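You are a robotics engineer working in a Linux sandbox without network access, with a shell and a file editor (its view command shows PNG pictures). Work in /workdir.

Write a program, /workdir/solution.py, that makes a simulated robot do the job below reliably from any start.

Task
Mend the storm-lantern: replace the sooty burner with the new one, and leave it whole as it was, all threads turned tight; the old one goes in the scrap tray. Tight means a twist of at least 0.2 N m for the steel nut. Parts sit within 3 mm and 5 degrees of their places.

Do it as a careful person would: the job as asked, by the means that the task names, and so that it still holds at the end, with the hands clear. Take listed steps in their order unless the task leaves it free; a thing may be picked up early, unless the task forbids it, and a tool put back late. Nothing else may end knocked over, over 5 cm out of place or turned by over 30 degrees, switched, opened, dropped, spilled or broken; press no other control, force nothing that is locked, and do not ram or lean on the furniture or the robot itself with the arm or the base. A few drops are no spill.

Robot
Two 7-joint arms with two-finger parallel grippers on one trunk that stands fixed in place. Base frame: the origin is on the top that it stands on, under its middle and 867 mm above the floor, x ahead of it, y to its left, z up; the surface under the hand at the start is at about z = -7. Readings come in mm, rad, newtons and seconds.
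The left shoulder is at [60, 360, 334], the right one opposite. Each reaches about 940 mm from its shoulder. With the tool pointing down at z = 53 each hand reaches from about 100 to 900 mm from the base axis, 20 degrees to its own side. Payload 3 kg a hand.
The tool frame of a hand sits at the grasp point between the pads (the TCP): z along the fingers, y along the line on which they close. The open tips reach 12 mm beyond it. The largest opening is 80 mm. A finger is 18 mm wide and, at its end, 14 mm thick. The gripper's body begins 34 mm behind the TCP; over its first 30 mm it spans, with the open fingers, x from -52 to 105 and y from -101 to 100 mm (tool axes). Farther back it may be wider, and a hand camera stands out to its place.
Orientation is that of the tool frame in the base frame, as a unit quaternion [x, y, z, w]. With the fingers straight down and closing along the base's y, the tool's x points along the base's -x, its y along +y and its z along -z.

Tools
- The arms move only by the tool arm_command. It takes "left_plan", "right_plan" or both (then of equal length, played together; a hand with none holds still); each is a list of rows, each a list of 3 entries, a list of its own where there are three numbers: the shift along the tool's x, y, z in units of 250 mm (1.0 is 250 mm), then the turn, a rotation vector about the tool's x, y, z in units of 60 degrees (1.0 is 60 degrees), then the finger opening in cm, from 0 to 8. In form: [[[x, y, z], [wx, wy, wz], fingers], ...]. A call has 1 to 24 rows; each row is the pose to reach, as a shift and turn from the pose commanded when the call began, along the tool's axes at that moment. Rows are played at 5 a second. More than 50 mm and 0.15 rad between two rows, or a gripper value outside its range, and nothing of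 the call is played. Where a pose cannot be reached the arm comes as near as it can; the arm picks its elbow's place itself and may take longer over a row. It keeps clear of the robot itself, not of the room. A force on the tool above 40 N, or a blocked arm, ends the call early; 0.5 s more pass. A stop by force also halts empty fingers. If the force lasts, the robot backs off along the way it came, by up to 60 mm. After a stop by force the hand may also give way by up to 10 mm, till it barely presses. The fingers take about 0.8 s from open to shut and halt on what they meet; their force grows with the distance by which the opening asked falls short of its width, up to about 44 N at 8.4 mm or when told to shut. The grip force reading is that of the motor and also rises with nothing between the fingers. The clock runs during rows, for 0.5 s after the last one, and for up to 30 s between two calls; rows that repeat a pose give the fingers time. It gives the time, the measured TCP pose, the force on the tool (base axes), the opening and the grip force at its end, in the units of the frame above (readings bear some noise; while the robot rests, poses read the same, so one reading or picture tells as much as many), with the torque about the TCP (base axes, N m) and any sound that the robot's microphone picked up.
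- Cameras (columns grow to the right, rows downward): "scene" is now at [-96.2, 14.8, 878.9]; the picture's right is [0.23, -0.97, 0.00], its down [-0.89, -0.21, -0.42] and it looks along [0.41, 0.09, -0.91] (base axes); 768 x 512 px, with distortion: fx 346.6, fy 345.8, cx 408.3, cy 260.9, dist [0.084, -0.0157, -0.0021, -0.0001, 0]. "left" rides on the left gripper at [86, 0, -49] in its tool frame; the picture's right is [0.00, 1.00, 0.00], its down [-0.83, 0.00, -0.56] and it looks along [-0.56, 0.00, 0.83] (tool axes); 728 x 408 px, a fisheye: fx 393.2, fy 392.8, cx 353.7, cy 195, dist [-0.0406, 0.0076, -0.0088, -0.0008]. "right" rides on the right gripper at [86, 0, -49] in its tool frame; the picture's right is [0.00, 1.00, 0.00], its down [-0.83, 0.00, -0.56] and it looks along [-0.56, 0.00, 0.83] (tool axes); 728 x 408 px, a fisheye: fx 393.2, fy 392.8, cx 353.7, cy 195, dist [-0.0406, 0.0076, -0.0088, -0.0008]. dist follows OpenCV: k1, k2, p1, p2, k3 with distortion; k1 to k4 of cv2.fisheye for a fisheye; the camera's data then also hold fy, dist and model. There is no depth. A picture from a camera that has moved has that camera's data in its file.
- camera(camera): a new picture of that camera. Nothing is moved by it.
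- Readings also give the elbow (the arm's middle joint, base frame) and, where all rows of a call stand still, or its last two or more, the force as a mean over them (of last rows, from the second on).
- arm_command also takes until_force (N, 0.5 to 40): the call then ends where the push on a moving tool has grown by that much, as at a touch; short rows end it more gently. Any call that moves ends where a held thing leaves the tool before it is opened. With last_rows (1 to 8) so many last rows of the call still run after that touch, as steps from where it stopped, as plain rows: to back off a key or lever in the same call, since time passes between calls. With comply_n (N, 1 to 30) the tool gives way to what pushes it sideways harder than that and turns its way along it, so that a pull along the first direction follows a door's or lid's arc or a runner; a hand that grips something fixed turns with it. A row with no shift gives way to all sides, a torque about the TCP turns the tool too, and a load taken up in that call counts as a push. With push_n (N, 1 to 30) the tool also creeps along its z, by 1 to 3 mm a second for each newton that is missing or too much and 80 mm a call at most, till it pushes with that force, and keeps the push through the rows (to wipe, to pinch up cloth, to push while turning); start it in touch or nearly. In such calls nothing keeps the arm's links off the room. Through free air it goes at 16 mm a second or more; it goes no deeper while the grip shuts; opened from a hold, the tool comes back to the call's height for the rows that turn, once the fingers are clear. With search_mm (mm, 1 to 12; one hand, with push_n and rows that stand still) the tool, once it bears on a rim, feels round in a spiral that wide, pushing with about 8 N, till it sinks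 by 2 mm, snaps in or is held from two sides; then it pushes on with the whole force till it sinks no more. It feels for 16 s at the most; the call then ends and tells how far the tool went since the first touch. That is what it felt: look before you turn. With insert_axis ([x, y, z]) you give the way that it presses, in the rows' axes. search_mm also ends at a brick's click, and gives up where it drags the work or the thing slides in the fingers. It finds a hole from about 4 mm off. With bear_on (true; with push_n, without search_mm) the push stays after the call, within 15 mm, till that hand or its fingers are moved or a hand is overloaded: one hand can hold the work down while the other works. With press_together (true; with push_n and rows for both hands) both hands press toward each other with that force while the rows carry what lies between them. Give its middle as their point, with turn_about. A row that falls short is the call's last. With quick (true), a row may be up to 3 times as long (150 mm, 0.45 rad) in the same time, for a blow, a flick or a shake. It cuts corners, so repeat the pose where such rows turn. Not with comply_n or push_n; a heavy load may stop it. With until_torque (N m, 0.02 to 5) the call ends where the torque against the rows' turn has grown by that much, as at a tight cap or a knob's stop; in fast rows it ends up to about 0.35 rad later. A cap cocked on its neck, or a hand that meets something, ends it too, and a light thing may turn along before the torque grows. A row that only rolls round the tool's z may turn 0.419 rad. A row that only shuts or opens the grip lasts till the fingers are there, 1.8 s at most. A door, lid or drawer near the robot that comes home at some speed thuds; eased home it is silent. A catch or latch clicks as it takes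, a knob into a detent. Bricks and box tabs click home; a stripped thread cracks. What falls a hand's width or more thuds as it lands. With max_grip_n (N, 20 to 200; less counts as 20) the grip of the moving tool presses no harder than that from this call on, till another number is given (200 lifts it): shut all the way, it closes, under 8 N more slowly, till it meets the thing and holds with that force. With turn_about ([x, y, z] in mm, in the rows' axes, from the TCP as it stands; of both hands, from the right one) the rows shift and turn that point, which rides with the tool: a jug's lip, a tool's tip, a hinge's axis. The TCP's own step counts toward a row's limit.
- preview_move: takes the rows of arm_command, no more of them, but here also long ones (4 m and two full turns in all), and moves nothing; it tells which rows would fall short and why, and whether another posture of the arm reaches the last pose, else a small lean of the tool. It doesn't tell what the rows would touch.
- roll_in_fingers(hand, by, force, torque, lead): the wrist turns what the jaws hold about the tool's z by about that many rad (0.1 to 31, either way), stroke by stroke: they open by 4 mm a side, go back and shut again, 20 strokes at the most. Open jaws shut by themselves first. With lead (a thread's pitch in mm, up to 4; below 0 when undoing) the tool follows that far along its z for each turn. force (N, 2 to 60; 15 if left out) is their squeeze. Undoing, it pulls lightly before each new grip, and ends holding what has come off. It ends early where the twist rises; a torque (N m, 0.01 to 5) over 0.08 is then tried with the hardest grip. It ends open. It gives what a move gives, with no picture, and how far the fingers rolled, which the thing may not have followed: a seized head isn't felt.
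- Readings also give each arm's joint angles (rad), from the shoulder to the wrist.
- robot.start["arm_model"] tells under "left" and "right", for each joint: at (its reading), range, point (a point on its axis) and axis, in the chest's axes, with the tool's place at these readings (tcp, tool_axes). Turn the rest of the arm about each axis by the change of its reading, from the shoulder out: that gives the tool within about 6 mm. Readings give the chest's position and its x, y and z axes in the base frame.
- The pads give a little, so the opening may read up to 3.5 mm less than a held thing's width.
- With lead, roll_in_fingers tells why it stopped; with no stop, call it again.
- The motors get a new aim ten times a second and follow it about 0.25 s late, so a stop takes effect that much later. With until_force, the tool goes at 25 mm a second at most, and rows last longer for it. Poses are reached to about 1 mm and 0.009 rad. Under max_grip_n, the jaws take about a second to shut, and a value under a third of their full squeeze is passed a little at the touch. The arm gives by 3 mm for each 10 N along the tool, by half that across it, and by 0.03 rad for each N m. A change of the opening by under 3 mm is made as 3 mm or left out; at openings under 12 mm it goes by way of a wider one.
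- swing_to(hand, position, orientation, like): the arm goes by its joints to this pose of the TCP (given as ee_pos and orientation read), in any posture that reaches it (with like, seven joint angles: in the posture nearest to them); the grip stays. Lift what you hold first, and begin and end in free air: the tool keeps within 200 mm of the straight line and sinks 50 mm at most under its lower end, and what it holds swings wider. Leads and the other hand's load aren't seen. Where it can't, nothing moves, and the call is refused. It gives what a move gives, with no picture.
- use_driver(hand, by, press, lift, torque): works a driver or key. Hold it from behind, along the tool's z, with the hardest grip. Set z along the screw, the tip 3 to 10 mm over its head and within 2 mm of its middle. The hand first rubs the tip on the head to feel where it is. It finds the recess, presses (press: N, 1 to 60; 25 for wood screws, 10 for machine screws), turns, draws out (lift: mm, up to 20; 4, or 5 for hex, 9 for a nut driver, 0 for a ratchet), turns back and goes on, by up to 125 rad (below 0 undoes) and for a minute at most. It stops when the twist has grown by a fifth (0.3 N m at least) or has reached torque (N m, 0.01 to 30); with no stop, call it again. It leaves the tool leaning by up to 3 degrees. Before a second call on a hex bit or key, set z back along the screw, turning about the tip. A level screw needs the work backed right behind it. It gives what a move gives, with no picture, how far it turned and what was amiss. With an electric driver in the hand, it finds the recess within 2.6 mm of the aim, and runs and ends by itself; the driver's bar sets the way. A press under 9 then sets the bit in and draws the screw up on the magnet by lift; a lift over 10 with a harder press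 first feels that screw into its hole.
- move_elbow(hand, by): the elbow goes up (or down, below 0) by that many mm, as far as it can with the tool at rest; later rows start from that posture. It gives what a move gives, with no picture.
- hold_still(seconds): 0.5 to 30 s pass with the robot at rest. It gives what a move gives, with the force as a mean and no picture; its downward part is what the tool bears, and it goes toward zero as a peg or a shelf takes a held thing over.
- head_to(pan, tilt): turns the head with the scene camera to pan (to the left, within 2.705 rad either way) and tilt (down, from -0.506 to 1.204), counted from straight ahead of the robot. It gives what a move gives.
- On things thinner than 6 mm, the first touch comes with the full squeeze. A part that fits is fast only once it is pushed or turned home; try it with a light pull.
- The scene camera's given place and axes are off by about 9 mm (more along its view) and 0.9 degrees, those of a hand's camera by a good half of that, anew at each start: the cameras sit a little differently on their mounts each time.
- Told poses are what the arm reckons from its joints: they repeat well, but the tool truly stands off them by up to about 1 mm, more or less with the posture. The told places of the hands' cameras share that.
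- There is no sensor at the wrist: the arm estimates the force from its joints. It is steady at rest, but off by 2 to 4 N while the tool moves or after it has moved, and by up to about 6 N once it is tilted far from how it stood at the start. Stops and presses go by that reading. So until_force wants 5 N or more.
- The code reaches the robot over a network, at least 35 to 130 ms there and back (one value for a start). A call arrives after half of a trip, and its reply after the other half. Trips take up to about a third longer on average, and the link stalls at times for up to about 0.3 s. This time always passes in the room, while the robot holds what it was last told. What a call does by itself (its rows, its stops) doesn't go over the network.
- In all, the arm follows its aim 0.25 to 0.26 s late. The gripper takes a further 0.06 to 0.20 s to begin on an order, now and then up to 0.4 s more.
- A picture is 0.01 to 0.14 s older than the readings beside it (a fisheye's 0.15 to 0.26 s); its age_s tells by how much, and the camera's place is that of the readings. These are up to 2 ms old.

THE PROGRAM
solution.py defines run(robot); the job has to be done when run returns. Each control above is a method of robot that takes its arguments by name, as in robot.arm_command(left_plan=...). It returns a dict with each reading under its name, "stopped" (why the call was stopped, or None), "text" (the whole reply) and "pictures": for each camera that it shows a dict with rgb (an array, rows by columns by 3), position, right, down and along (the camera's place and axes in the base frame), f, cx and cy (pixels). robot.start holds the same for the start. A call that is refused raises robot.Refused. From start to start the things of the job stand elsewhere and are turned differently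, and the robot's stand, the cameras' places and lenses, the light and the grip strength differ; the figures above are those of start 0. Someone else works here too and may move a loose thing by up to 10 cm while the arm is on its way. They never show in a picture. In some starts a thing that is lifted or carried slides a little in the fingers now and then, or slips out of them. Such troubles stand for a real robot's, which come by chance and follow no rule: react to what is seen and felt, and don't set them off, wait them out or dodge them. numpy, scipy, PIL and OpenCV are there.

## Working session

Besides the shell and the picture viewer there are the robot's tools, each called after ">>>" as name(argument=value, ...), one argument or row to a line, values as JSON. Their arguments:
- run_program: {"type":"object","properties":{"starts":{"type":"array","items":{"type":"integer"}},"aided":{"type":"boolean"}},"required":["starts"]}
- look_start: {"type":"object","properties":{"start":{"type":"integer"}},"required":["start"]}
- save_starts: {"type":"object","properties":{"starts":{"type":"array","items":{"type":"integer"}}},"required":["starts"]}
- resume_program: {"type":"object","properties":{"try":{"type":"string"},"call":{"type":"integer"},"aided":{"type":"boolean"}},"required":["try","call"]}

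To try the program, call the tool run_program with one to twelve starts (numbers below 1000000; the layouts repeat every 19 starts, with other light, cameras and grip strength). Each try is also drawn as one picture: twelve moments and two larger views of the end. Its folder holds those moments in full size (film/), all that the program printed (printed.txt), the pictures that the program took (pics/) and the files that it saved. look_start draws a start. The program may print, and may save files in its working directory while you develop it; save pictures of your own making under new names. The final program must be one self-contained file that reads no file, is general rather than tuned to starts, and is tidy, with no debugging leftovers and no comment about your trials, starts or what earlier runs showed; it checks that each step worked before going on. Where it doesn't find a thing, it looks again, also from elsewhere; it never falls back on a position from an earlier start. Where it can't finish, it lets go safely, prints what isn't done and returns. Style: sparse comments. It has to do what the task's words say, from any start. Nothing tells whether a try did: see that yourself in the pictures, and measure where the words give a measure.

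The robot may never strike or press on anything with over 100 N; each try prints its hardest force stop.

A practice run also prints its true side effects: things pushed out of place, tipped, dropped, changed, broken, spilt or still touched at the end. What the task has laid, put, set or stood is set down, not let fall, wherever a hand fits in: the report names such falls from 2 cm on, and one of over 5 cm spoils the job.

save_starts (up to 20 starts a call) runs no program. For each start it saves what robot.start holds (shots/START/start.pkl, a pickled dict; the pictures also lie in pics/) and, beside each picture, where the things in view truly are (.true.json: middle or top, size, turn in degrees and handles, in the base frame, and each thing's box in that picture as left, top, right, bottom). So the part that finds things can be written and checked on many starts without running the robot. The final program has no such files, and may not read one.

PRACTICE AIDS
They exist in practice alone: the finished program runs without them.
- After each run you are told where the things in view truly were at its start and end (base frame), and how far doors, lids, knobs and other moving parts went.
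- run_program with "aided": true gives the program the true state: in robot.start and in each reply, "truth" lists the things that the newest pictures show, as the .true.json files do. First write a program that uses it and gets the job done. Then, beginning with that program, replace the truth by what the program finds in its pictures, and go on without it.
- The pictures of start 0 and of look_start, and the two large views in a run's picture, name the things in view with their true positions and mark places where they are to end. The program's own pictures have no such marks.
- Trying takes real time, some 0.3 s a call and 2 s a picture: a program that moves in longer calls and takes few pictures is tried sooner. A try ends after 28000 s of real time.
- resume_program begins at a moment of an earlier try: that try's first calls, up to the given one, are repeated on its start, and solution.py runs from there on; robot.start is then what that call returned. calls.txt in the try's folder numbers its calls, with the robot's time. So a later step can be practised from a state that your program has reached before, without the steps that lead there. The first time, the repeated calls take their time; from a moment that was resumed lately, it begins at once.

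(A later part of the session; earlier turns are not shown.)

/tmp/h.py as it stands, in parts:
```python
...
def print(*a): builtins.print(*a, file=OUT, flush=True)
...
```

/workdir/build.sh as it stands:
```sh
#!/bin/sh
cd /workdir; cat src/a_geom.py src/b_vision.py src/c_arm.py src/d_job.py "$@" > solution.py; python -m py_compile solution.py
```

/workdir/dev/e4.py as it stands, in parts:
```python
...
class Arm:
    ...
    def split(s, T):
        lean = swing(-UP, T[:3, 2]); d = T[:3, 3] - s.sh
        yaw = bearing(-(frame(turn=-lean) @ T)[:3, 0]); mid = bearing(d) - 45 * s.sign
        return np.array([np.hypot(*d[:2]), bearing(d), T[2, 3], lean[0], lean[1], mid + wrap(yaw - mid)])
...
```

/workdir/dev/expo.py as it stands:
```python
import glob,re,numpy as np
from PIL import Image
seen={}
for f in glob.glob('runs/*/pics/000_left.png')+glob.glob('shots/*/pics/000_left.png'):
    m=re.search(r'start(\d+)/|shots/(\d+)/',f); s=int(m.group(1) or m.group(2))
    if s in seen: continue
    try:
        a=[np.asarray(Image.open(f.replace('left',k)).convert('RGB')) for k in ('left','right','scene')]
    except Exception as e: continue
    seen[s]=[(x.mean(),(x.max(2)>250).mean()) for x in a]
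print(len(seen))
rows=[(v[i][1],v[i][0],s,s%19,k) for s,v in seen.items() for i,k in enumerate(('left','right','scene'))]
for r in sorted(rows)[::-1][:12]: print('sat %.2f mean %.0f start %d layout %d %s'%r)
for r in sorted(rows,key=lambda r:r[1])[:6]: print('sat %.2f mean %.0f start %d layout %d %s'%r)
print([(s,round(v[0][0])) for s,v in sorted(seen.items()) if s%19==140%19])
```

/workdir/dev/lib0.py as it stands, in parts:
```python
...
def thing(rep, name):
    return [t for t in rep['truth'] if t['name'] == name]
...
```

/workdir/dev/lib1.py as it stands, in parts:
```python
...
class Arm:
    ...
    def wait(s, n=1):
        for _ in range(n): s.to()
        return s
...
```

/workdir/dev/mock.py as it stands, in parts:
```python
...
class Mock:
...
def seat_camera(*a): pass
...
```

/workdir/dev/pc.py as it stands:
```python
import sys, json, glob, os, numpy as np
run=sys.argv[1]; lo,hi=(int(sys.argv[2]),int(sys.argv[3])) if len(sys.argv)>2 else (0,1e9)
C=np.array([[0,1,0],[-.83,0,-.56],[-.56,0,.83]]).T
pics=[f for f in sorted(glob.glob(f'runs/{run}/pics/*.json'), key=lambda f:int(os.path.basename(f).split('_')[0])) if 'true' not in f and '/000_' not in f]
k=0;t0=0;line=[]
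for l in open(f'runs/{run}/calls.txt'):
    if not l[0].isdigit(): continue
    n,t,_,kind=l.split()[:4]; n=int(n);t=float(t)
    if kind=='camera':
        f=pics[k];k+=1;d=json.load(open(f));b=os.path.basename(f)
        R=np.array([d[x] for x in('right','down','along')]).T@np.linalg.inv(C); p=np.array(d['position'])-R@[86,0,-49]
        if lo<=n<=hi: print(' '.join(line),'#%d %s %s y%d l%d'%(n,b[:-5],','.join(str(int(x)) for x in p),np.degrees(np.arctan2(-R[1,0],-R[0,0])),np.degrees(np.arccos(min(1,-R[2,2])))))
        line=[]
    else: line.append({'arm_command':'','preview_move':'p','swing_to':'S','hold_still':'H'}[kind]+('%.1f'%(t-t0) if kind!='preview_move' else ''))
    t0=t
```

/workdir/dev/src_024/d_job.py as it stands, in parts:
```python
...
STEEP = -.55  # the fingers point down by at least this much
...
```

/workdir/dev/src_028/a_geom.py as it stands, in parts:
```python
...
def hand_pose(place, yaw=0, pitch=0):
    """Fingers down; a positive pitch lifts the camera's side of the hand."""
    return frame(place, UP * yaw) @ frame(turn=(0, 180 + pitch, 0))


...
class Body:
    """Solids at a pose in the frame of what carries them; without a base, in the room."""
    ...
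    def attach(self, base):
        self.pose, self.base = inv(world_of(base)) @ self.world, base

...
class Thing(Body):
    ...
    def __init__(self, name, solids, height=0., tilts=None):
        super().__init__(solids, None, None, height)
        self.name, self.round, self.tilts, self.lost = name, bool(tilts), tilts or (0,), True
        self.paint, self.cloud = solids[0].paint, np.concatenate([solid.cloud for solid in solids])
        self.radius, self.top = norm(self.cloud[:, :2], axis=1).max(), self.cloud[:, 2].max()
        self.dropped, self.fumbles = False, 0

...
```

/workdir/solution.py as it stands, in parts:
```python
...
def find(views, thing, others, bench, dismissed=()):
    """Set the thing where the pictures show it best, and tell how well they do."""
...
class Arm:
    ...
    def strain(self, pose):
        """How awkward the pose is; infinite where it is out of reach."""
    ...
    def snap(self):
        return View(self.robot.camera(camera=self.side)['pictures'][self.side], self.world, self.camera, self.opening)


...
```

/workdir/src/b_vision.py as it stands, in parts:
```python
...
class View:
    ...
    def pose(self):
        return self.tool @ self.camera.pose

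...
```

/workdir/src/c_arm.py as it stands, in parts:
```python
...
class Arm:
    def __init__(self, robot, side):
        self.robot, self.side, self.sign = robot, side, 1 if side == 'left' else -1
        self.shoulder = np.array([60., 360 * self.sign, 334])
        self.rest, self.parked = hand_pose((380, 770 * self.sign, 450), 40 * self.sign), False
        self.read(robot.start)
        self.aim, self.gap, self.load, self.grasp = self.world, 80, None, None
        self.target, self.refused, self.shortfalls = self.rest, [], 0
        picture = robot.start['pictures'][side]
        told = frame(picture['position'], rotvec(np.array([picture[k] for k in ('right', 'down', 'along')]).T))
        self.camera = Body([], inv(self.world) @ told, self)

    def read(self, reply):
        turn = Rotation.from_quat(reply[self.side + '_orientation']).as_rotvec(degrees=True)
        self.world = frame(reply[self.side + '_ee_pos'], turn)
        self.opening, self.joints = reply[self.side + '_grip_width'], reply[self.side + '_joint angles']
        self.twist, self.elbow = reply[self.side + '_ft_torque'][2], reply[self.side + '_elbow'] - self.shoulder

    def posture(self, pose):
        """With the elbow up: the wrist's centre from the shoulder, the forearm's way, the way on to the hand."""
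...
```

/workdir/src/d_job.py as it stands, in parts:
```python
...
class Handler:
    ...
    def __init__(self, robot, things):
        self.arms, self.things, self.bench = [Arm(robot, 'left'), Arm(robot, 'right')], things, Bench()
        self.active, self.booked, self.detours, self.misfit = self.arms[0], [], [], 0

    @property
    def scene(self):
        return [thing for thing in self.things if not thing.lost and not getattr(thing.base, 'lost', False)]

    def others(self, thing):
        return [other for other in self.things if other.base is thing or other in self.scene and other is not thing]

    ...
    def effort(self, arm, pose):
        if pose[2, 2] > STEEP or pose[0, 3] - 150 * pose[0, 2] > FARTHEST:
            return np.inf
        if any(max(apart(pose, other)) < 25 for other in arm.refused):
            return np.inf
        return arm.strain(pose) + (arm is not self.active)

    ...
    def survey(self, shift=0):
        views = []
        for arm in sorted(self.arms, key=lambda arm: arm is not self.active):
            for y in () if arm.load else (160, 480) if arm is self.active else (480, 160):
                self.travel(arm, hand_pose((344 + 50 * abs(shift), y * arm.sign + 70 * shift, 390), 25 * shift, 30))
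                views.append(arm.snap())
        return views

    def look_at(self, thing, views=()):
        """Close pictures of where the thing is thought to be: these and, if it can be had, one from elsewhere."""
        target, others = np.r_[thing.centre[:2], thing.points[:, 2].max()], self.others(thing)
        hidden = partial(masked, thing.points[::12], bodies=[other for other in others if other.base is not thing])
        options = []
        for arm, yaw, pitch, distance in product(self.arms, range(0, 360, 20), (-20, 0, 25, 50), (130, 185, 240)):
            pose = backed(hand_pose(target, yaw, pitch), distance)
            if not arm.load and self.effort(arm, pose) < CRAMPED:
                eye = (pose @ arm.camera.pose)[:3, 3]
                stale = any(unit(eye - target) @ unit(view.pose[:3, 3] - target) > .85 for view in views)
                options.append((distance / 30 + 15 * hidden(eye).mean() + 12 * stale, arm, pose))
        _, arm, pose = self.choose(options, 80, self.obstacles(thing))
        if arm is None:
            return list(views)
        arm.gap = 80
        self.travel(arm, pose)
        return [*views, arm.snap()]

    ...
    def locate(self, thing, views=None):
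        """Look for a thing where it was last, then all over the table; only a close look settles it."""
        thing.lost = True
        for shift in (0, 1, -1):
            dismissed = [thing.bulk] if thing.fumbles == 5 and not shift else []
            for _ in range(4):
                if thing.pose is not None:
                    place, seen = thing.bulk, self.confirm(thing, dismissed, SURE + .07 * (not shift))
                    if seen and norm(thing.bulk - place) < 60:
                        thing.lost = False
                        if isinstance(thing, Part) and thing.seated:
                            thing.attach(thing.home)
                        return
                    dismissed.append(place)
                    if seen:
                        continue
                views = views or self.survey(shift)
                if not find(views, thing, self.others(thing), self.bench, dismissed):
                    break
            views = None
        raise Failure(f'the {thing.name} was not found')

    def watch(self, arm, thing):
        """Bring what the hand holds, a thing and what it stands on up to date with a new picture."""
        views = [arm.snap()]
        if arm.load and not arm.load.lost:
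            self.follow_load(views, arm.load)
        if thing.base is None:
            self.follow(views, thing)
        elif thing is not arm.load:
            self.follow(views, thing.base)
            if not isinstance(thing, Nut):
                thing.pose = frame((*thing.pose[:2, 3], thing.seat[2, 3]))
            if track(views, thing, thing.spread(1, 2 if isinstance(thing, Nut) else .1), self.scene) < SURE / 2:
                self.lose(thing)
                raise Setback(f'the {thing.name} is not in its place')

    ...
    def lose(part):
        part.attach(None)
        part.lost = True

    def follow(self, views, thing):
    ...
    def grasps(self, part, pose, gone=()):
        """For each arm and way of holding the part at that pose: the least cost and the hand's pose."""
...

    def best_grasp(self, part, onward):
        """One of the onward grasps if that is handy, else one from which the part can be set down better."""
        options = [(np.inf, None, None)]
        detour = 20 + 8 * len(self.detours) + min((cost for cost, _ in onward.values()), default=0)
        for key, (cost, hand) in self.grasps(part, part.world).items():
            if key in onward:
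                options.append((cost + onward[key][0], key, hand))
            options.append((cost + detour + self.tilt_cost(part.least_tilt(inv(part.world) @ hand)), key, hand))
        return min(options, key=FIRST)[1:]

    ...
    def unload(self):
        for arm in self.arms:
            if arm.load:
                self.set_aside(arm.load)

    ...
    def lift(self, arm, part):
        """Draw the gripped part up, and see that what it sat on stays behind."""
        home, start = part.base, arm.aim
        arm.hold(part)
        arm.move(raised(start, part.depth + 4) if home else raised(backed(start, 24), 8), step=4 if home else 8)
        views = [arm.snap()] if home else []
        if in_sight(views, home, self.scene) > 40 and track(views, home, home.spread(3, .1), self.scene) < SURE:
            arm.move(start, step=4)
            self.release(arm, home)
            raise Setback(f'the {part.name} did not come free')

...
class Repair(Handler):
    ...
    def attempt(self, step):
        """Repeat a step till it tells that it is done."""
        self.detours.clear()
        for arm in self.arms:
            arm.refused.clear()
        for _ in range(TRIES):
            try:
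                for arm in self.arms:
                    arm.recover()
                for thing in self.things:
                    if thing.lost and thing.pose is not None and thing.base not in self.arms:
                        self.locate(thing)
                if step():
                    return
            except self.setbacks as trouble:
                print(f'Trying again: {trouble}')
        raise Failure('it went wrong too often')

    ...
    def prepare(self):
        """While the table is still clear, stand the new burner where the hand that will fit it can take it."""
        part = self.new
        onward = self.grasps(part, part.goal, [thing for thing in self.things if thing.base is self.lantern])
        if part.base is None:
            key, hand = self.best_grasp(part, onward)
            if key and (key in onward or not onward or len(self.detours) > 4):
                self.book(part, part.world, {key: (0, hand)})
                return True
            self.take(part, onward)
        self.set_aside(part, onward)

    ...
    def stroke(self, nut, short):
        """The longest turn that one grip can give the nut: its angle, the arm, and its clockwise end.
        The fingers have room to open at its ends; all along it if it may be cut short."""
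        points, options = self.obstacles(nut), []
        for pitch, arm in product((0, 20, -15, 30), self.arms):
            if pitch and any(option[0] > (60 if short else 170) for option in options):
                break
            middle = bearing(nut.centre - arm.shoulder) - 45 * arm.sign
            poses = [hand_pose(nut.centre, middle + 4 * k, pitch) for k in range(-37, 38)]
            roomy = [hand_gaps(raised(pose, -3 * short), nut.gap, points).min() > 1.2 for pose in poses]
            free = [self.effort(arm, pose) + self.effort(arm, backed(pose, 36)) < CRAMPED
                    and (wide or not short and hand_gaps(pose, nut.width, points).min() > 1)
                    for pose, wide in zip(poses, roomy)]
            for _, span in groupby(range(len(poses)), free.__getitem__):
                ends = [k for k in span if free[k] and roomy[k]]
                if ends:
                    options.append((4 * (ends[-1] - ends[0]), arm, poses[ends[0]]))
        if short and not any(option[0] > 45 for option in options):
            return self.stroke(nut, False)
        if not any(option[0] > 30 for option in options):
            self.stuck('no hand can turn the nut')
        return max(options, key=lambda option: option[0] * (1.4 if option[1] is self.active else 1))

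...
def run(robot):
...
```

View /workdir/dev/mont.png

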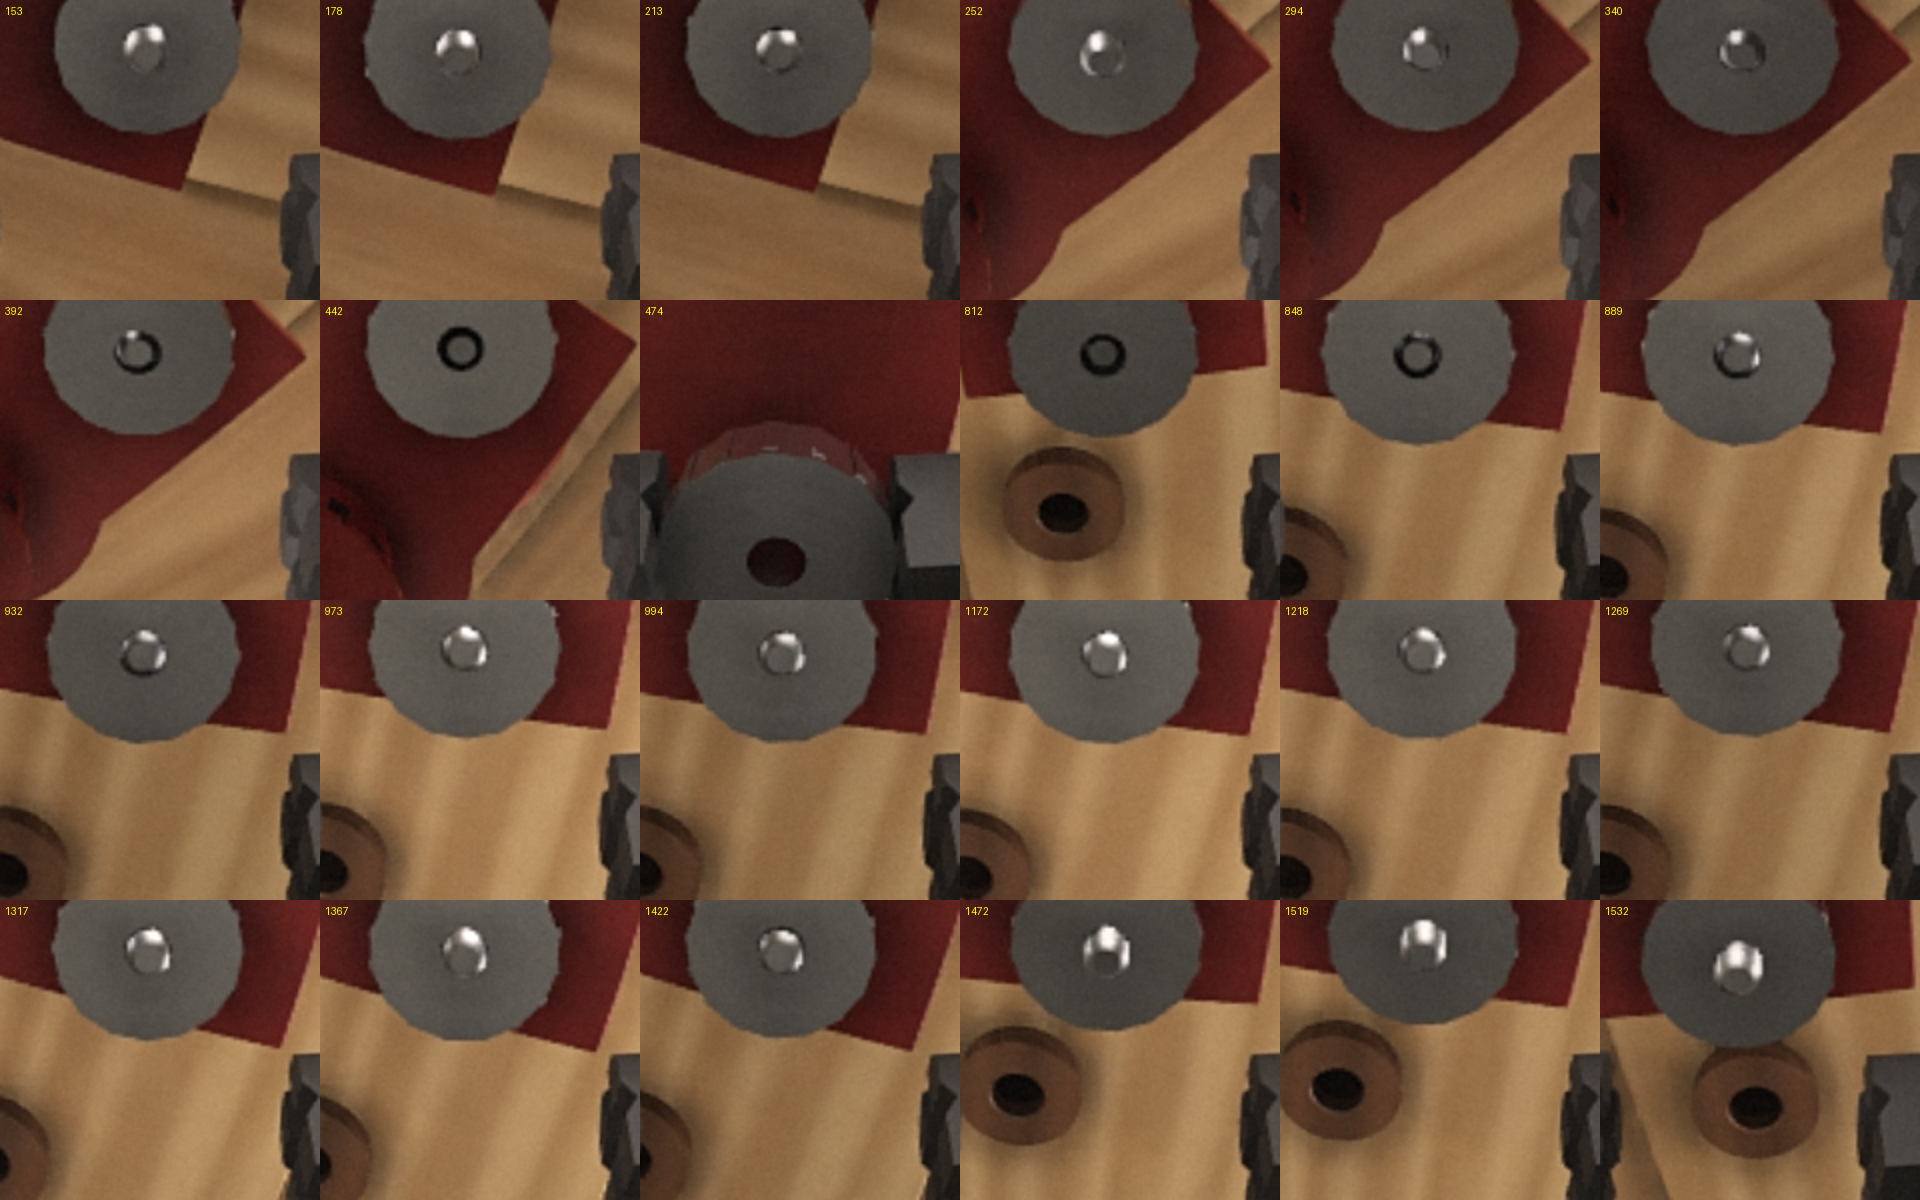

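```bash
cd /workdir && cp -r src dev/src_047 && python - <<'E'
import re
p='src/d_job.py'; s=open(p).read()
def rep(a,b):
    global s
    assert s.count(a)==1,(a,s.count(a)); s=s.replace(a,b)
rep("""        self.active, self.booked, self.detours, self.misfit = self.arms[0], [], [], 0
""","""        self.active, self.booked, self.detours, self.misfit = self.arms[0], [], [], 0

    @property
    def sighted(self):
        \"\"\"The arms whose cameras can be used, the active one first.\"\"\"
        return sorted((arm for arm in self.arms if not arm.dazzled), key=lambda arm: arm is not self.active)
""")
rep("""        if pose[2, 2] > STEEP or pose[0, 3]""","""        if arm.dazzled or pose[2, 2] > STEEP or pose[0, 3]""")
rep("""        views = []
        for arm in sorted(self.arms, key=lambda arm: arm is not self.active):
            for y in () if arm.load else (160, 480) if arm is self.active else (480, 160):
""","""        views, stops = [], (160, 480) if len(self.sighted) > 1 else (-300, -100, 160, 480)
        for arm in self.sighted:
            for y in () if arm.load else stops if arm is self.active else stops[::-1]:
""")
rep("""        for arm in self.arms:
            seat_camera(""","""        for arm in self.sighted:
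            seat_camera(""")
rep("""        for arm in sorted(self.arms, key=lambda arm: arm is not self.active):
            own =""","""        for arm in self.sighted:
            own =""")
rep("""    def best_grasp(self, part, onward):""","""    def best_grasp(self, part, onward, gone=()):""")
rep("""in self.grasps(part, part.world).items():
            if key in onward""","""in self.grasps(part, part.world, gone).items():
            if key in onward""")
rep("""        \"\"\"While the table is still clear, stand the new burner where the hand that will fit it can take it.\"\"\"
        part = self.new
        onward = self.grasps(part, part.goal, [thing for thing in self.things if thing.base is self.lantern])
        if part.base is None:
            key, hand = self.best_grasp(part, onward)
            if key and (key in onward or not onward or len(self.detours) > 4):
""","""        \"\"\"While the table is still clear, stand the new burner where the hand that will fit it can take it.
        One that the closed lantern keeps the hands from has to wait.\"\"\"
        part, fitted = self.new, [thing for thing in self.things if thing.base is self.lantern]
        onward = self.grasps(part, part.goal, fitted)
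        if part.base is None:
            key, hand = self.best_grasp(part, onward, fitted)
            if key and (key in onward or not onward or len(self.detours) > 4 or not self.grasps(part, part.world)):
""")
open(p,'w').write(s)
p='src/c_arm.py'; s=open(p).read()
rep("""        self.camera = Body([], inv(self.world) @ told, self)
""","""        self.camera = Body([], inv(self.world) @ told, self)
        self.dazzled = np.median(picture['rgb']) > 235
""")
open(p,'w').write(s)
E
cat > dev/t51.py <<'E'
import sys,os; os.environ['FAST']='1'
argv=sys.argv; __name__='x'
exec(open('dev/mock.py').read())
import io,contextlib
TRIES=6
for a in argv[1:]:
    n,side=a.split(':'); n=int(n); M=Mock(n); out=[]; t0=time.time()
    M.start['pictures'][side]['rgb']=M.start['pictures'][side]['rgb']*0+255
    f=io.StringIO()
    with contextlib.redirect_stdout(f): run(M)
    L=f.getvalue().strip().split('\n')
    print(a,np.array(M.T['red lantern tank']['centre'][:2]),np.array(M.T['new burner']['centre'][:2]),'cpu %.0f'%(time.time()-t0),L[-1][:40],sorted({l[14:50] for l in L[:-1] if l.startswith('Try')}),flush=True)
E
export OMP_NUM_THREADS=1 OPENBLAS_NUM_THREADS=1; for n in $(seq 0 18); do echo $n:left; echo $n:right; done | timeout 570 xargs -P2 -n1 python dev/t51.py
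```

```text
0:right [242. 142.] [333. 411.] cpu 34 Not done: put the sooty burner in the sc ['no hand can get at the sooty burner', 'something lies under the nut']
0:left [242. 142.] [333. 411.] cpu 46 The lantern is mended ['something lies under the new burner']
1:left [248. -30.] [302. 185.] cpu 38 The lantern is mended ['something lies under the nut']
1:right [248. -30.] [302. 185.] cpu 39 The lantern is mended ['something lies under the nut']
2:left [ 234. -166.] [218.  16.] cpu 30 Not done: put the sooty burner in the sc ['no hand can get at the sooty burner', 'something lies under the nut']
2:right [ 234. -166.] [218.  16.] cpu 40 The lantern is mended ['something lies under the nut']
3:left [273. 106.] [243. 342.] cpu 45 The lantern is mended ['something lies under the new burner']
4:left [224. 190.] [189. 366.] cpu 19 Not done: get the new burner ready; undo ['no hand can get at the new burner']
3:right [273. 106.] [243. 342.] cpu 45 The lantern is mended ['something lies under the new burner']
4:right [224. 190.] [189. 366.] cpu 26 Not done: take the chimney off; pick up  ['no hand can get at the chimney', 'something lies under the nut']
5:left [258.  32.] [182. 175.] cpu 49 The lantern is mended ['something lies under the new burner']
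5:right [258.  32.] [182. 175.] cpu 43 The lantern is mended ['something lies under the nut']
6:left [292. -80.] [214. 108.] cpu 41 The lantern is mended ['something lies under the new burner']
6:right [292. -80.] [214. 108.] cpu 41 The lantern is mended ['something lies under the new burner']
7:left [ 225. -183.] [169. -20.] cpu 24 Not done: take the chimney off; pick up  ['no hand can get at the chimney', 'something lies under the nut']
8:left [276.  38.] [171. 290.] cpu 16 Not done: get the new burner ready; undo ['no hand can get at the new burner']
7:right [ 225. -183.] [169. -20.] cpu 49 The lantern is mended ['something lies under the nut']
8:right [276.  38.] [171. 290.] cpu 38 The lantern is mended ['something lies under the new burner']
9:left [ 219. -134.] [150.  46.] cpu 31 Not done: put the sooty burner in the sc ['no hand can get at the sooty burner', 'something lies under the nut']
9:right [ 219. -134.] [150.  46.] cpu 52 The lantern is mended ['something lies under the nut']
10:left [ 238. -118.] [189.  36.] cpu 65 The lantern is mended ['something lies under the new burner']
10:right [ 238. -118.] [189.  36.] cpu 49 The lantern is mended ['something lies under the nut']
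11:left [260.  55.] [366. 315.] cpu 50 The lantern is mended ['something lies under the new burner']
11:right [260.  55.] [366. 315.] cpu 45 The lantern is mended ['something lies under the new burner']
12:left [237. -95.] [188.  38.] cpu 51 The lantern is mended ['something lies under the new burner']
12:right [237. -95.] [188.  38.] cpu 57 The lantern is mended ['something lies under the new burner']
```

>>> save_starts(
  starts=[140,5707,5726,5745,5764,5783,5802,5821,5840,5859,5878,5897,5916,5935,5954,5973,5992,6011,6030,6049],
)

```text
shots/140: start.pkl, pics/000_scene.true.json, pics/000_right.true.json, pics/000_left.true.json
shots/5707: start.pkl, pics/000_scene.true.json, pics/000_right.true.json, pics/000_left.true.json
shots/5726: start.pkl, pics/000_scene.true.json, pics/000_right.true.json, pics/000_left.true.json
shots/5745: start.pkl, pics/000_scene.true.json, pics/000_right.true.json, pics/000_left.true.json
shots/5764: start.pkl, pics/000_scene.true.json, pics/000_right.true.json, pics/000_left.true.json
shots/5783: start.pkl, pics/000_scene.true.json, pics/000_right.true.json, pics/000_left.true.json
shots/5802: start.pkl, pics/000_scene.true.json, pics/000_right.true.json, pics/000_left.true.json
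shots/5821: start.pkl, pics/000_scene.true.json, pics/000_right.true.json, pics/000_left.true.json
shots/5840: start.pkl, pics/000_scene.true.json, pics/000_right.true.json, pics/000_left.true.json
shots/5859: start.pkl, pics/000_scene.true.json, pics/000_right.true.json, pics/000_left.true.json
shots/5878: start.pkl, pics/000_scene.true.json, pics/000_right.true.json, pics/000_left.true.json
shots/5897: start.pkl, pics/000_scene.true.json, pics/000_right.true.json, pics/000_left.true.json
shots/5916: start.pkl, pics/000_scene.true.json, pics/000_right.true.json, pics/000_left.true.json
shots/5935: start.pkl, pics/000_scene.true.json, pics/000_right.true.json, pics/000_left.true.json
shots/5954: start.pkl, pics/000_scene.true.json, pics/000_right.true.json, pics/000_left.true.json
shots/5973: start.pkl, pics/000_scene.true.json, pics/000_right.true.json, pics/000_left.true.json
shots/5992: start.pkl, pics/000_scene.true.json, pics/000_right.true.json, pics/000_left.true.json
shots/6011: start.pkl, pics/000_scene.true.json, pics/000_right.true.json, pics/000_left.true.json
shots/6030: start.pkl, pics/000_scene.true.json, pics/000_right.true.json, pics/000_left.true.json
shots/6049: start.pkl, pics/000_scene.true.json, pics/000_right.true.json, pics/000_left.true.json
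```

```bash
cd /workdir && python dev/expo.py | sed -n '1,4p;$p'; python -c "
from PIL import Image; import numpy as np
print(np.asarray(Image.open('shots/140/pics/000_left.png')).mean())"
```

```text
170
sat 0.97 mean 251 start 140 layout 7 left
sat 0.21 mean 161 start 5973 layout 7 scene
sat 0.21 mean 156 start 146 layout 13 scene
[(7, 113), (26, 119), (45, 112), (64, 108), (83, 111), (102, 101), (121, 115), (140, 251), (5707, 90), (5726, 114), (5745, 96), (5764, 117), (5783, 110), (5802, 95), (5821, 107), (5840, 89), (5859, 111), (5878, 105), (5897, 98), (5916, 102), (5935, 98), (5954, 97), (5973, 114), (5992, 97), (6011, 110), (6030, 108), (6049, 107)]
251.49827960030166
```

```bash
cd /workdir && python - <<'E'
p='src/d_job.py'; s=open(p).read()
def rep(a,b):
    global s
    assert s.count(a)==1,(a,s.count(a)); s=s.replace(a,b)
rep("if arm.dazzled or pose[2, 2] > STEEP","if pose[2, 2] > STEEP")
rep("return arm.strain(pose) + (arm is not self.active)","return arm.strain(pose) + (arm is not self.active) + 18 * arm.dazzled")
rep("in product(self.arms, range(0, 360, 20), (-20, 0, 25, 50), (130, 185, 240)):","in product(self.sighted, range(0, 360, 20), (-20, 0, 25, 50), (130, 185, 240)):")
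rep("for pitch, arm in product((0, 20, -15, 30), self.arms):","for pitch, arm in product((0, 20, -15, 30), self.sighted):")
rep("""up to date with a new picture.\"\"\"
""","""up to date with a new picture.\"\"\"
        if arm.dazzled:
            thing.unseen = True  # the other hand will have a look
            return
""")
rep("views = [arm.snap()] if home else []","views = [arm.snap()] if home and not arm.dazzled else []")
rep("""        part.attach(None)
        part.lost = True
""","""        part.attach(None)
        part.lost, part.unseen = True, False
""")
rep("""                for thing in self.things:
                    if thing.lost and""","""                for thing in self.things:
                    if thing.unseen and not self.active.load:
                        self.lose(thing)
                    if thing.lost and""")
open(p,'w').write(s)
p='src/a_geom.py'; s=open(p).read()
rep("self.dropped, self.fumbles = False, 0","self.dropped, self.unseen, self.fumbles = False, False, 0")
open(p,'w').write(s)
E
./build.sh; diff dev/solution_047.py solution.py; export OMP_NUM_THREADS=1 OPENBLAS_NUM_THREADS=1; for a in 7:left 0:right 2:left 4:left 4:right 8:left; do echo $a; done | timeout 570 xargs -P2 -n1 python dev/t51.py
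```

```text
198c198
<         self.dropped, self.fumbles = False, 0
---
>         self.dropped, self.unseen, self.fumbles = False, False, 0
739a740
>         self.dazzled = np.median(picture['rgb']) > 235
949a951,955
>     def sighted(self):
>         """The arms whose cameras can be used, the active one first."""
>         return sorted((arm for arm in self.arms if not arm.dazzled), key=lambda arm: arm is not self.active)
> 
>     @property
967c973
<         return arm.strain(pose) + (arm is not self.active)
---
>         return arm.strain(pose) + (arm is not self.active) + 18 * arm.dazzled
1051,1053c1057,1059
<         views = []
<         for arm in sorted(self.arms, key=lambda arm: arm is not self.active):
<             for y in () if arm.load else (160, 480) if arm is self.active else (480, 160):
---
>         views, stops = [], (160, 480) if len(self.sighted) > 1 else (-300, -100, 160, 480)
>         for arm in self.sighted:
>             for y in () if arm.load else stops if arm is self.active else stops[::-1]:
1063c1069
<         for arm, yaw, pitch, distance in product(self.arms, range(0, 360, 20), (-20, 0, 25, 50), (130, 185, 240)):
---
>         for arm, yaw, pitch, distance in product(self.sighted, range(0, 360, 20), (-20, 0, 25, 50), (130, 185, 240)):
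1108a1115,1117
>         if arm.dazzled:
>             thing.unseen = True  # the other hand will have a look
>             return
1125c1134
<         part.lost = True
---
>         part.lost, part.unseen = True, False
1176c1185
<     def best_grasp(self, part, onward):
---
>     def best_grasp(self, part, onward, gone=()):
1180c1189
<         for key, (cost, hand) in self.grasps(part, part.world).items():
---
>         for key, (cost, hand) in self.grasps(part, part.world, gone).items():
1259c1268
<         views = [arm.snap()] if home else []
---
>         views = [arm.snap()] if home and not arm.dazzled else []
1408a1418,1419
>                     if thing.unseen and not self.active.load:
>                         self.lose(thing)
1424c1435
<         for arm in self.arms:
---
>         for arm in self.sighted:
1443c1454
<         for arm in sorted(self.arms, key=lambda arm: arm is not self.active):
---
>         for arm in self.sighted:
1478,1480c1489,1492
<         """While the table is still clear, stand the new burner where the hand that will fit it can take it."""
<         part = self.new
<         onward = self.grasps(part, part.goal, [thing for thing in self.things if thing.base is self.lantern])
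---
>         """While the table is still clear, stand the new burner where the hand that will fit it can take it.
>         One that the closed lantern keeps the hands from has to wait."""
>         part, fitted = self.new, [thing for thing in self.things if thing.base is self.lantern]
>         onward = self.grasps(part, part.goal, fitted)
1482,1483c1494,1495
<             key, hand = self.best_grasp(part, onward)
<             if key and (key in onward or not onward or len(self.detours) > 4):
---
>             key, hand = self.best_grasp(part, onward, fitted)
>             if key and (key in onward or not onward or len(self.detours) > 4 or not self.grasps(part, part.world)):
1559c1571
<         for pitch, arm in product((0, 20, -15, 30), self.arms):
---
>         for pitch, arm in product((0, 20, -15, 30), self.sighted):
0:right [242. 142.] [333. 411.] cpu 77 The lantern is mended ['something lies under the new burner']
7:left [ 225. -183.] [169. -20.] cpu 100 Not done: tighten a nut; make sure that  ['something lies under the nut']
2:left [ 234. -166.] [218.  16.] cpu 54 The lantern is mended ['something lies under the nut']
4:left [224. 190.] [189. 366.] cpu 62 The lantern is mended ['something lies under the new burner']
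8:left [276.  38.] [171. 290.] cpu 70 The lantern is mended ['something lies under the new burner']
4:right [224. 190.] [189. 366.] cpu 102 Not done: tighten a nut; tighten a nut;  ['something lies under the new burner']
```

```bash
cd /workdir && python - <<'E'
p='src/d_job.py'; s=open(p).read()
def rep(a,b):
    global s
    assert s.count(a)==1,(a,s.count(a)); s=s.replace(a,b)
rep("if thing.unseen and not self.active.load:","if thing.unseen and not any(arm.load for arm in self.arms):")
rep("""                if not find(views, thing, self.others(thing), self.bench, dismissed):
                    break""","""                if not views or not find(views, thing, self.others(thing), self.bench, dismissed):
                    break""")
open(p,'w').write(s)
E
./build.sh; awk 'length>120' solution.py
```

```text
(no output)
```

>>> run_program(
  starts=[140,145],
)

```text
start 140: the program ran to its end; ended at 101 s after 77 calls; force stops 0; side effects: none; picture: runs/050_start140/film.png
truly, at the start (base frame, mm): red lantern tank middle [225.0, -183.0, 100.0], turned -69.0 degrees; new burner middle [169.0, -20.0, 30.0], turned -67.0 degrees; glass chimney middle [225.0, -183.0, 111.0], turned -69.0 degrees; red lantern hood middle [225.0, -183.0, 180.0], turned -69.0 degrees; steel nut middle [205.0, -132.0, 180.0], turned -69.0 degrees; steel nut middle [245.0, -235.0, 180.0], turned -69.0 degrees; sooty burner middle [225.0, -183.0, 69.0], turned -69.0 degrees; scrap top [275.0, -343.0, 11.0], turned -83.0 degrees; nut cracker lever middle [639.0, 10.0, 205.0], turned to -75.0 degrees (shut -75.0, open 4.0); filter tap middle [604.0, -549.0, 186.0], turned to 0.0 degrees (shut 0.0, open 90.0); soda maker head middle [731.0, -311.0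, 324.0], turned to 80.0 degrees (shut 0.0, open 80.0); soda bottle middle [552.0, -213.0, 98.0], turned -83.0 degrees; mug middle [460.0, -473.0, 44.0], turned -63.0 degrees; gas button middle [786.0, -304.0, 333.0], slid to -0.0 (shut 0.0, open 5.0); wiping cloth middle [323.0, -526.0, 1.0], its own corners [[235.0, -453.0, 5.0], [249.0, -609.0, 1.0], [406.0, -597.0, 4.0], [391.0, -441.0, 1.0]], 100% lying open; scrap tray middle [275.0, -343.0, 18.0], turned -83.0 degrees
truly, at the end (base frame, mm): red lantern tank middle [225.0, -183.0, 100.0], turned -69.0 degrees; new burner middle [169.0, -20.0, 30.0], turned -67.0 degrees; glass chimney middle [225.0, -183.0, 111.0], turned -69.0 degrees; red lantern hood middle [225.0, -183.0, 180.0], turned -69.0 degrees; steel nut middle [205.0, -132.0, 180.0], turned -69.0 degrees; steel nut middle [245.0, -235.0, 180.0], turned -69.0 degrees; sooty burner middle [225.0, -183.0, 69.0], turned -69.0 degrees; scrap top [275.0, -343.0, 11.0], turned -83.0 degrees; wind-up lamp switch middle [578.0, -733.0, 131.0], turned to -11.0 degrees (shut -11.0, open 11.0); water jug middle [429.0, -661.0, 73.0], turned 67.0 degrees; filter tap middle [604.0, -549.0, 186.0], turned to 0.0 degrees (shut 0.0, open 90.0); wind-up lamp middle [581.0, -763.0, 63.0], turned -83.0 degrees; coffee bean jar middle [388.0, 583.0, 48.0], turned -83.0 degrees
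truly, parts that move: nut cracker lever turns from -75 (shut) to 4 (open) degrees: -75 at the start, -75 to -75 on the way, -75 at the end; filter tap turns from 0 (shut) to 90 (open) degrees: 0 at the start, 0 to 0 on the way, 0 at the end; soda maker head turns from 0 (shut) to 80 (open) degrees: 80 at the start, 80 to 80 on the way, 80 at the end; gas button slides from 0 (shut) to 5 (open) mm: -0 at the start, -0 to -0 on the way, -0 at the end; wind-up lamp switch turns from -11 (shut) to 11 (open) degrees: -11 at the start, -11 to -11 on the way, -11 at the end; pressing cup slides from 0 (shut) to 82 (open) mm: 82 at the start, 82 to 82 on the way, 82 at the end
Trying again: a pose was out of reach
Trying again: a pose was out of reach
Trying again: a pose was out of reach
Trying again: a pose was out of reach
Trying again: a pose was out of reach
Trying again: a pose was out of reach
Trying again: a pose was out of reach
Trying again: a pose was out of reach
Trying again: a pose was out of reach
Trying again: a pose was out of reach
Trying again: a pose was out of reach
Trying again: a pose was out of reach
Trying again: a pose was out of reach
Trying again: a pose was out of reach
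Trying again: a pose was out of reach
Trying again: a pose was out of reach
Trying again: a pose was out of reach
Trying again: a pose was out of reach
Trying again: a pose was out of reach
Trying again: a pose was out of reach
Trying again: a pose was out of reach
Trying again: a pose was out of reach
Trying again: a pose was out of reach
Trying again: a pose was out of reach
Trying again: a pose was out of reach
Trying again: a pose was out of reach
Trying again: a pose was out of reach
Trying again: a pose was out of reach
Trying again: a pose was out of reach
Trying again: a pose was out of reach
Stopped: it went wrong too often
Not done: find the lantern, the tray and the new burner; plan where to set things aside; get the new burner ready; undo a nut and set it aside; undo a nut and set it aside; take the hood off; take the chimney off; pick up a nut that has fallen; pick up a nut that has fallen; put the sooty burner in the scrap tray; fit the new burner; fit the chimney; fit the hood; put a nut on and run it down; put a nut on and run it down; tighten a nut; tighten a nut; make sure that the new burner sits in its socket; make sure that the new burner sits in its socket; put the sooty burner back in the tray if it had to make way

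start 145: the program ran to its end; ended at 1329 s after 773 calls; force stops 0; side effects: none; picture: runs/050_start145/film.png
truly, at the start (base frame, mm): red lantern tank middle [237.0, -95.0, 95.0], turned -56.0 degrees; new burner middle [188.0, 38.0, 26.0], turned 54.0 degrees; glass chimney middle [237.0, -95.0, 107.0], turned -56.0 degrees; red lantern hood middle [237.0, -95.0, 175.0], turned -56.0 degrees; steel nut middle [206.0, -49.0, 175.0], turned -56.0 degrees; steel nut middle [267.0, -141.0, 175.0], turned -56.0 degrees; sooty burner middle [237.0, -95.0, 64.0], turned -56.0 degrees; scrap top [289.0, -254.0, 7.0], turned 78.0 degrees; nut cracker lever middle [680.0, -25.0, 200.0], turned to -75.0 degrees (shut -75.0, open 4.0); mug middle [529.0, -517.0, 40.0], turned -60.0 degrees; soda bottle middle [606.0, -252.0, 94.0], turned -80.0 degrees; pressing cup middle [646.0, 243.0, 195.0], slid to 82.0 (shut 0.0, open 82.0); filter tap middle [677.0, -585.0, 181.0], turned to 0.0 degrees (shut 0.0, open 90.0); scrap tray middle [289.0, -254.0, 14.0], turned 78.0 degrees; soda maker head middle [790.0, -340.0, 320.0], turned to 80.0 degrees (shut 0.0, open 80.0); wiping cloth middle [395.0, -579.0, -4.0], its own corners [[303.0, -511.0, 0.0], [326.0, -666.0, -4.0], [482.0, -645.0, -1.0], [458.0, -489.0, -4.0]], 100% lying open
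truly, at the end (base frame, mm): red lantern tank middle [238.0, -97.0, 95.0], turned -56.0 degrees; new burner middle [238.0, -98.0, 64.0], turned 166.0 degrees; glass chimney middle [238.0, -97.0, 107.0], turned -36.0 degrees; red lantern hood middle [238.0, -98.0, 175.0], turned -56.0 degrees; steel nut middle [207.0, -52.0, 175.0], turned 33.0 degrees; steel nut middle [269.0, -143.0, 175.0], turned -101.0 degrees; sooty burner middle [289.0, -254.0, 30.0], turned 174.0 degrees; scrap top [289.0, -254.0, 7.0], turned 78.0 degrees; water jug middle [509.0, -707.0, 69.0], turned 70.0 degrees; wind-up lamp switch middle [662.0, -771.0, 126.0], turned to -11.0 degrees (shut -11.0, open 11.0); filter tap middle [677.0, -585.0, 181.0], turned to 0.0 degrees (shut 0.0, open 90.0)
truly, parts that move: nut cracker lever turns from -75 (shut) to 4 (open) degrees: -75 at the start, -75 to -75 on the way, -75 at the end; pressing cup slides from 0 (shut) to 82 (open) mm: 82 at the start, 82 to 82 on the way, 82 at the end; filter tap turns from 0 (shut) to 90 (open) degrees: 0 at the start, 0 to 0 on the way, 0 at the end; soda maker head turns from 0 (shut) to 80 (open) degrees: 80 at the start, 80 to 80 on the way, 80 at the end; wind-up lamp switch turns from -11 (shut) to 11 (open) degrees: -11 at the start, -11 to -11 on the way, -11 at the end
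Trying again: the new burner is not where it was
Trying again: the nut left the fingers
A nut took a twist of 0.36 N m
A nut took a twist of 0.35 N m
The lantern is mended
```

```bash
cd /workdir && python dev/pc.py 050_start140 | cut -c1-200 | head; cat > dev/t52.py <<'E'
import sys
argv=sys.argv; __name__='x'
exec(open('dev/mock.py').read())
n=7; M=Mock(n); out=[]
j=Repair(M)
for arm in j.arms:
  for shift in (0,1,-1):
    r=[]
    for y in (-250,-200,-150,-100,-50,160,480):
        p=hand_pose((344 + 50 * abs(shift), y * arm.sign + 70 * shift, 390), 25 * shift, 30)
        r.append('%d:%.0f/%.0f'%(y,arm.strain(p),norm(arm.posture(p)[0])))
    print(arm.side,shift,r)
E
python dev/t52.py
```

```text
3.0 3.0 5.2 S1.0 1.6 p #7 009_right 344,-480,390 y0 l29
2.4 S1.3 p #11 014_right 344,-159,390 y0 l29
2.4 p #14 017_right 344,100,389 y0 l29
left 0 ['-250:4/688', '-200:4/651', '-150:3/615', '-100:3/582', '-50:3/550', '160:3/450', '480:3/430']
left 1 ['-250:4/620', '-200:3/588', '-150:3/558', '-100:3/531', '-50:3/506', '160:3/447', '480:3/497']
left -1 ['-250:inf/807', '-200:inf/768', '-150:inf/729', '-100:4/693', '-50:4/658', '160:3/532', '480:3/444']
right 0 ['-250:4/688', '-200:4/651', '-150:3/615', '-100:3/582', '-50:3/550', '160:3/450', '480:3/430']
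right 1 ['-250:inf/807', '-200:inf/768', '-150:inf/729', '-100:4/693', '-50:4/658', '160:3/532', '480:3/444']
right -1 ['-250:4/620', '-200:3/588', '-150:3/558', '-100:3/531', '-50:3/506', '160:3/447', '480:3/497']
```

```bash
cd /workdir && sed -i 's/(-300, -100, 160, 480)/(-100, 160, 480)/' src/d_job.py && ./build.sh && md5sum solution.py
```

```text
ff97387352e7b37adf7a3827ace870aa  solution.py
```

>>> run_program(
  starts=[140],
)

```text
start 140: the program ran to its end; ended at 2852 s after 1740 calls; force stops 1, the hardest at 52 N; side effects: none; picture: runs/051_start140/film.png
truly, at the start (base frame, mm): red lantern tank middle [225.0, -183.0, 100.0], turned -69.0 degrees; new burner middle [169.0, -20.0, 30.0], turned -67.0 degrees; glass chimney middle [225.0, -183.0, 111.0], turned -69.0 degrees; red lantern hood middle [225.0, -183.0, 180.0], turned -69.0 degrees; steel nut middle [205.0, -132.0, 180.0], turned -69.0 degrees; steel nut middle [245.0, -235.0, 180.0], turned -69.0 degrees; sooty burner middle [225.0, -183.0, 69.0], turned -69.0 degrees; scrap top [275.0, -343.0, 11.0], turned -83.0 degrees; nut cracker lever middle [639.0, 10.0, 205.0], turned to -75.0 degrees (shut -75.0, open 4.0); filter tap middle [604.0, -549.0, 186.0], turned to 0.0 degrees (shut 0.0, open 90.0); soda maker head middle [731.0, -311.0, 324.0], turned to 80.0 degrees (shut 0.0, open 80.0); soda bottle middle [552.0, -213.0, 98.0], turned -83.0 degrees; mug middle [460.0, -473.0, 44.0], turned -63.0 degrees; gas button middle [786.0, -304.0, 333.0], slid to -0.0 (shut 0.0, open 5.0); wiping cloth middle [323.0, -526.0, 1.0], its own corners [[235.0, -453.0, 5.0], [249.0, -609.0, 1.0], [406.0, -597.0, 4.0], [391.0, -441.0, 1.0]], 100% lying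 open; scrap tray middle [275.0, -343.0, 18.0], turned -83.0 degrees
truly, at the end (base frame, mm): red lantern tank middle [233.0, -190.0, 100.0], turned -72.0 degrees; new burner middle [232.0, -190.0, 69.0], turned -92.0 degrees; glass chimney middle [233.0, -190.0, 111.0], turned -77.0 degrees; red lantern hood middle [232.0, -190.0, 180.0], turned -72.0 degrees; steel nut middle [216.0, -138.0, 180.0], turned -96.0 degrees; steel nut middle [250.0, -243.0, 180.0], turned -124.0 degrees; sooty burner middle [273.0, -342.0, 34.0], turned -17.0 degrees; scrap top [276.0, -341.0, 11.0], turned -83.0 degrees; wind-up lamp switch middle [578.0, -733.0, 131.0], turned to -11.0 degrees (shut -11.0, open 11.0); water jug middle [429.0, -661.0, 73.0], turned 67.0 degrees; filter tap middle [604.0, -549.0, 186.0], turned to 0.0 degrees (shut 0.0, open 90.0); wind-up lamp middle [581.0, -763.0, 63.0], turned -83.0 degrees; filter top middle [743.0, -531.0, 348.0], turned -83.0 degrees
truly, parts that move: nut cracker lever turns from -75 (shut) to 4 (open) degrees: -75 at the start, -75 to -75 on the way, -75 at the end; filter tap turns from 0 (shut) to 90 (open) degrees: 0 at the start, 0 to 0 on the way, 0 at the end; soda maker head turns from 0 (shut) to 80 (open) degrees: 80 at the start, 80 to 80 on the way, 80 at the end; gas button slides from 0 (shut) to 5 (open) mm: -0 at the start, -0 to -0 on the way, -0 at the end; wind-up lamp switch turns from -11 (shut) to 11 (open) degrees: -11 at the start, -11 to -11 on the way, -11 at the end; pressing cup slides from 0 (shut) to 82 (open) mm: 82 at the start, 82 to 82 on the way, 82 at the end
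Trying again: the fingers did not close on the new burner
Trying again: stopped in row 1 (left hand): the force on the tool passed its limit at 52 N (the readings are from after the stop); the commanded pose is now the measured one
A nut took a twist of 0.62 N m
A nut took a twist of 0.32 N m
The lantern is mended
```

```bash
cd /workdir && md5sum solution.py && cp solution.py dev/solution_051.py && python dev/pc.py 051_start140 | awk 'length>130' | cut -c1-900; python dev/pc.py 051_start140 0 140 | cut -c1-200
```

```text
ff97387352e7b37adf7a3827ace870aa  solution.py
3.0 5.4 1.0 S1.8 6.4 1.6 p 1.6 1.9 1.0 1.0 1.0 1.8 2.2 1.6 5.5 3.0 p 1.8 1.4 2.8 2.9 1.4 1.4 2.0 5.4 1.3 S0.8 4.5 p 1.0 #749 806_right 341,-119,238 y19 l2
10.1 4.5 S0.8 6.4 1.6 p 2.3 1.6 1.0 2.0 1.6 1.6 2.1 2.2 p 1.8 1.3 2.9 3.0 1.2 1.4 2.0 5.6 3.4 S1.2 5.4 1.6 S1.3 S1.9 p 2.0 #781 839_right 316,-344,150 y-179 l20
5.1 3.4 S2.7 5.5 0.8 p 2.0 1.0 1.0 1.0 1.8 1.6 1.6 2.1 2.2 p 1.0 1.8 1.0 2.9 1.1 1.4 2.4 6.1 2.4 S0.8 5.5 S1.3 p #817 876_right 226,-188,322 y139 l2
4.0 4.8 S0.8 6.4 1.6 p 3.2 2.6 1.8 1.6 5.5 2.0 p 2.0 1.4 2.6 1.4 1.4 2.3 5.6 0.8 S0.9 5.6 0.8 p 1.0 S1.4 p 1.6 #893 954_right 186,-8,180 y140 l2
4.2 5.4 0.8 S1.5 5.7 0.8 p 2.0 1.0 2.0 1.6 1.6 2.1 2.0 p 1.0 1.8 1.0 2.8 1.2 1.4 1.9 5.4 1.8 S0.8 5.5 S1.3 p #922 984_right 226,-188,321 y139 l2
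4.4 5.0 S1.7 5.6 1.0 p 2.0 0.9 2.0 2.4 1.6 1.9 3.1 p 1.8 1.0 1.0 1.0 2.0 1.4 1.4 1.9 5.4 1.8 S1.0 5.5 S1.3 p #955 1018_right 226,-188,321 y139 l2
3.0 3.0 5.2 S0.9 1.7 p #7 009_right 344,-480,390 y0 l29
2.4 S1.3 p #11 014_right 344,-160,389 y0 l29
2.2 p #14 017_right 344,100,390 y0 l29
11.8 p #17 021_right 225,-183,321 y139 l2
4.4 p 1.0 S1.3 p 1.2 #24 029_right 224,-145,248 y92 l24
2.6 p #27 033_right 294,-109,257 y31 l2
2.4 p 1.0 S1.1 p 1.2 #34 041_right 294,-110,257 y-28 l2
5.5 p 1.0 S1.4 p 1.2 #41 049_right 294,-109,257 y151 l2
2.4 p #44 053_right 293,-110,257 y-148 l2
11.0 p 1.2 #48 058_right 168,-20,180 y139 l2
2.4 2.8 p 1.0 S1.2 S1.3 p 1.7 #57 069_right 319,-343,152 y179 l20
19.0 4.4 p 1.0 S1.2 S1.3 p 1.2 #66 080_right 213,-122,221 y46 l19
1.5 1.0 1.9 1.1 3.3 1.4 2.7 3.9 p #76 093_right 213,-122,222 y46 l19
1.6 1.0 0.9 1.8 1.6 3.2 1.0 2.9 4.0 p #87 106_right 213,-122,221 y46 l20
1.7 2.0 1.6 3.2 1.0 2.8 3.9 p #96 116_right 213,-121,222 y50 l20
1.6 1.0 1.0 1.8 1.6 3.2 1.5 2.8 4.0 p #107 129_right 214,-121,222 y46 l20
1.6 1.0 1.0 1.8 1.6 3.2 1.2 2.8 3.9 p #118 142_right 214,-122,222 y46 l19
1.6 1.0 1.0 1.8 1.6 3.5 1.4 2.8 4.0 p #129 155_right 213,-121,223 y50 l19
1.6 1.0 1.0 1.8 1.6 3.2 1.4 2.8 3.9 p #140 167_right 212,-120,224 y50 l19
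```

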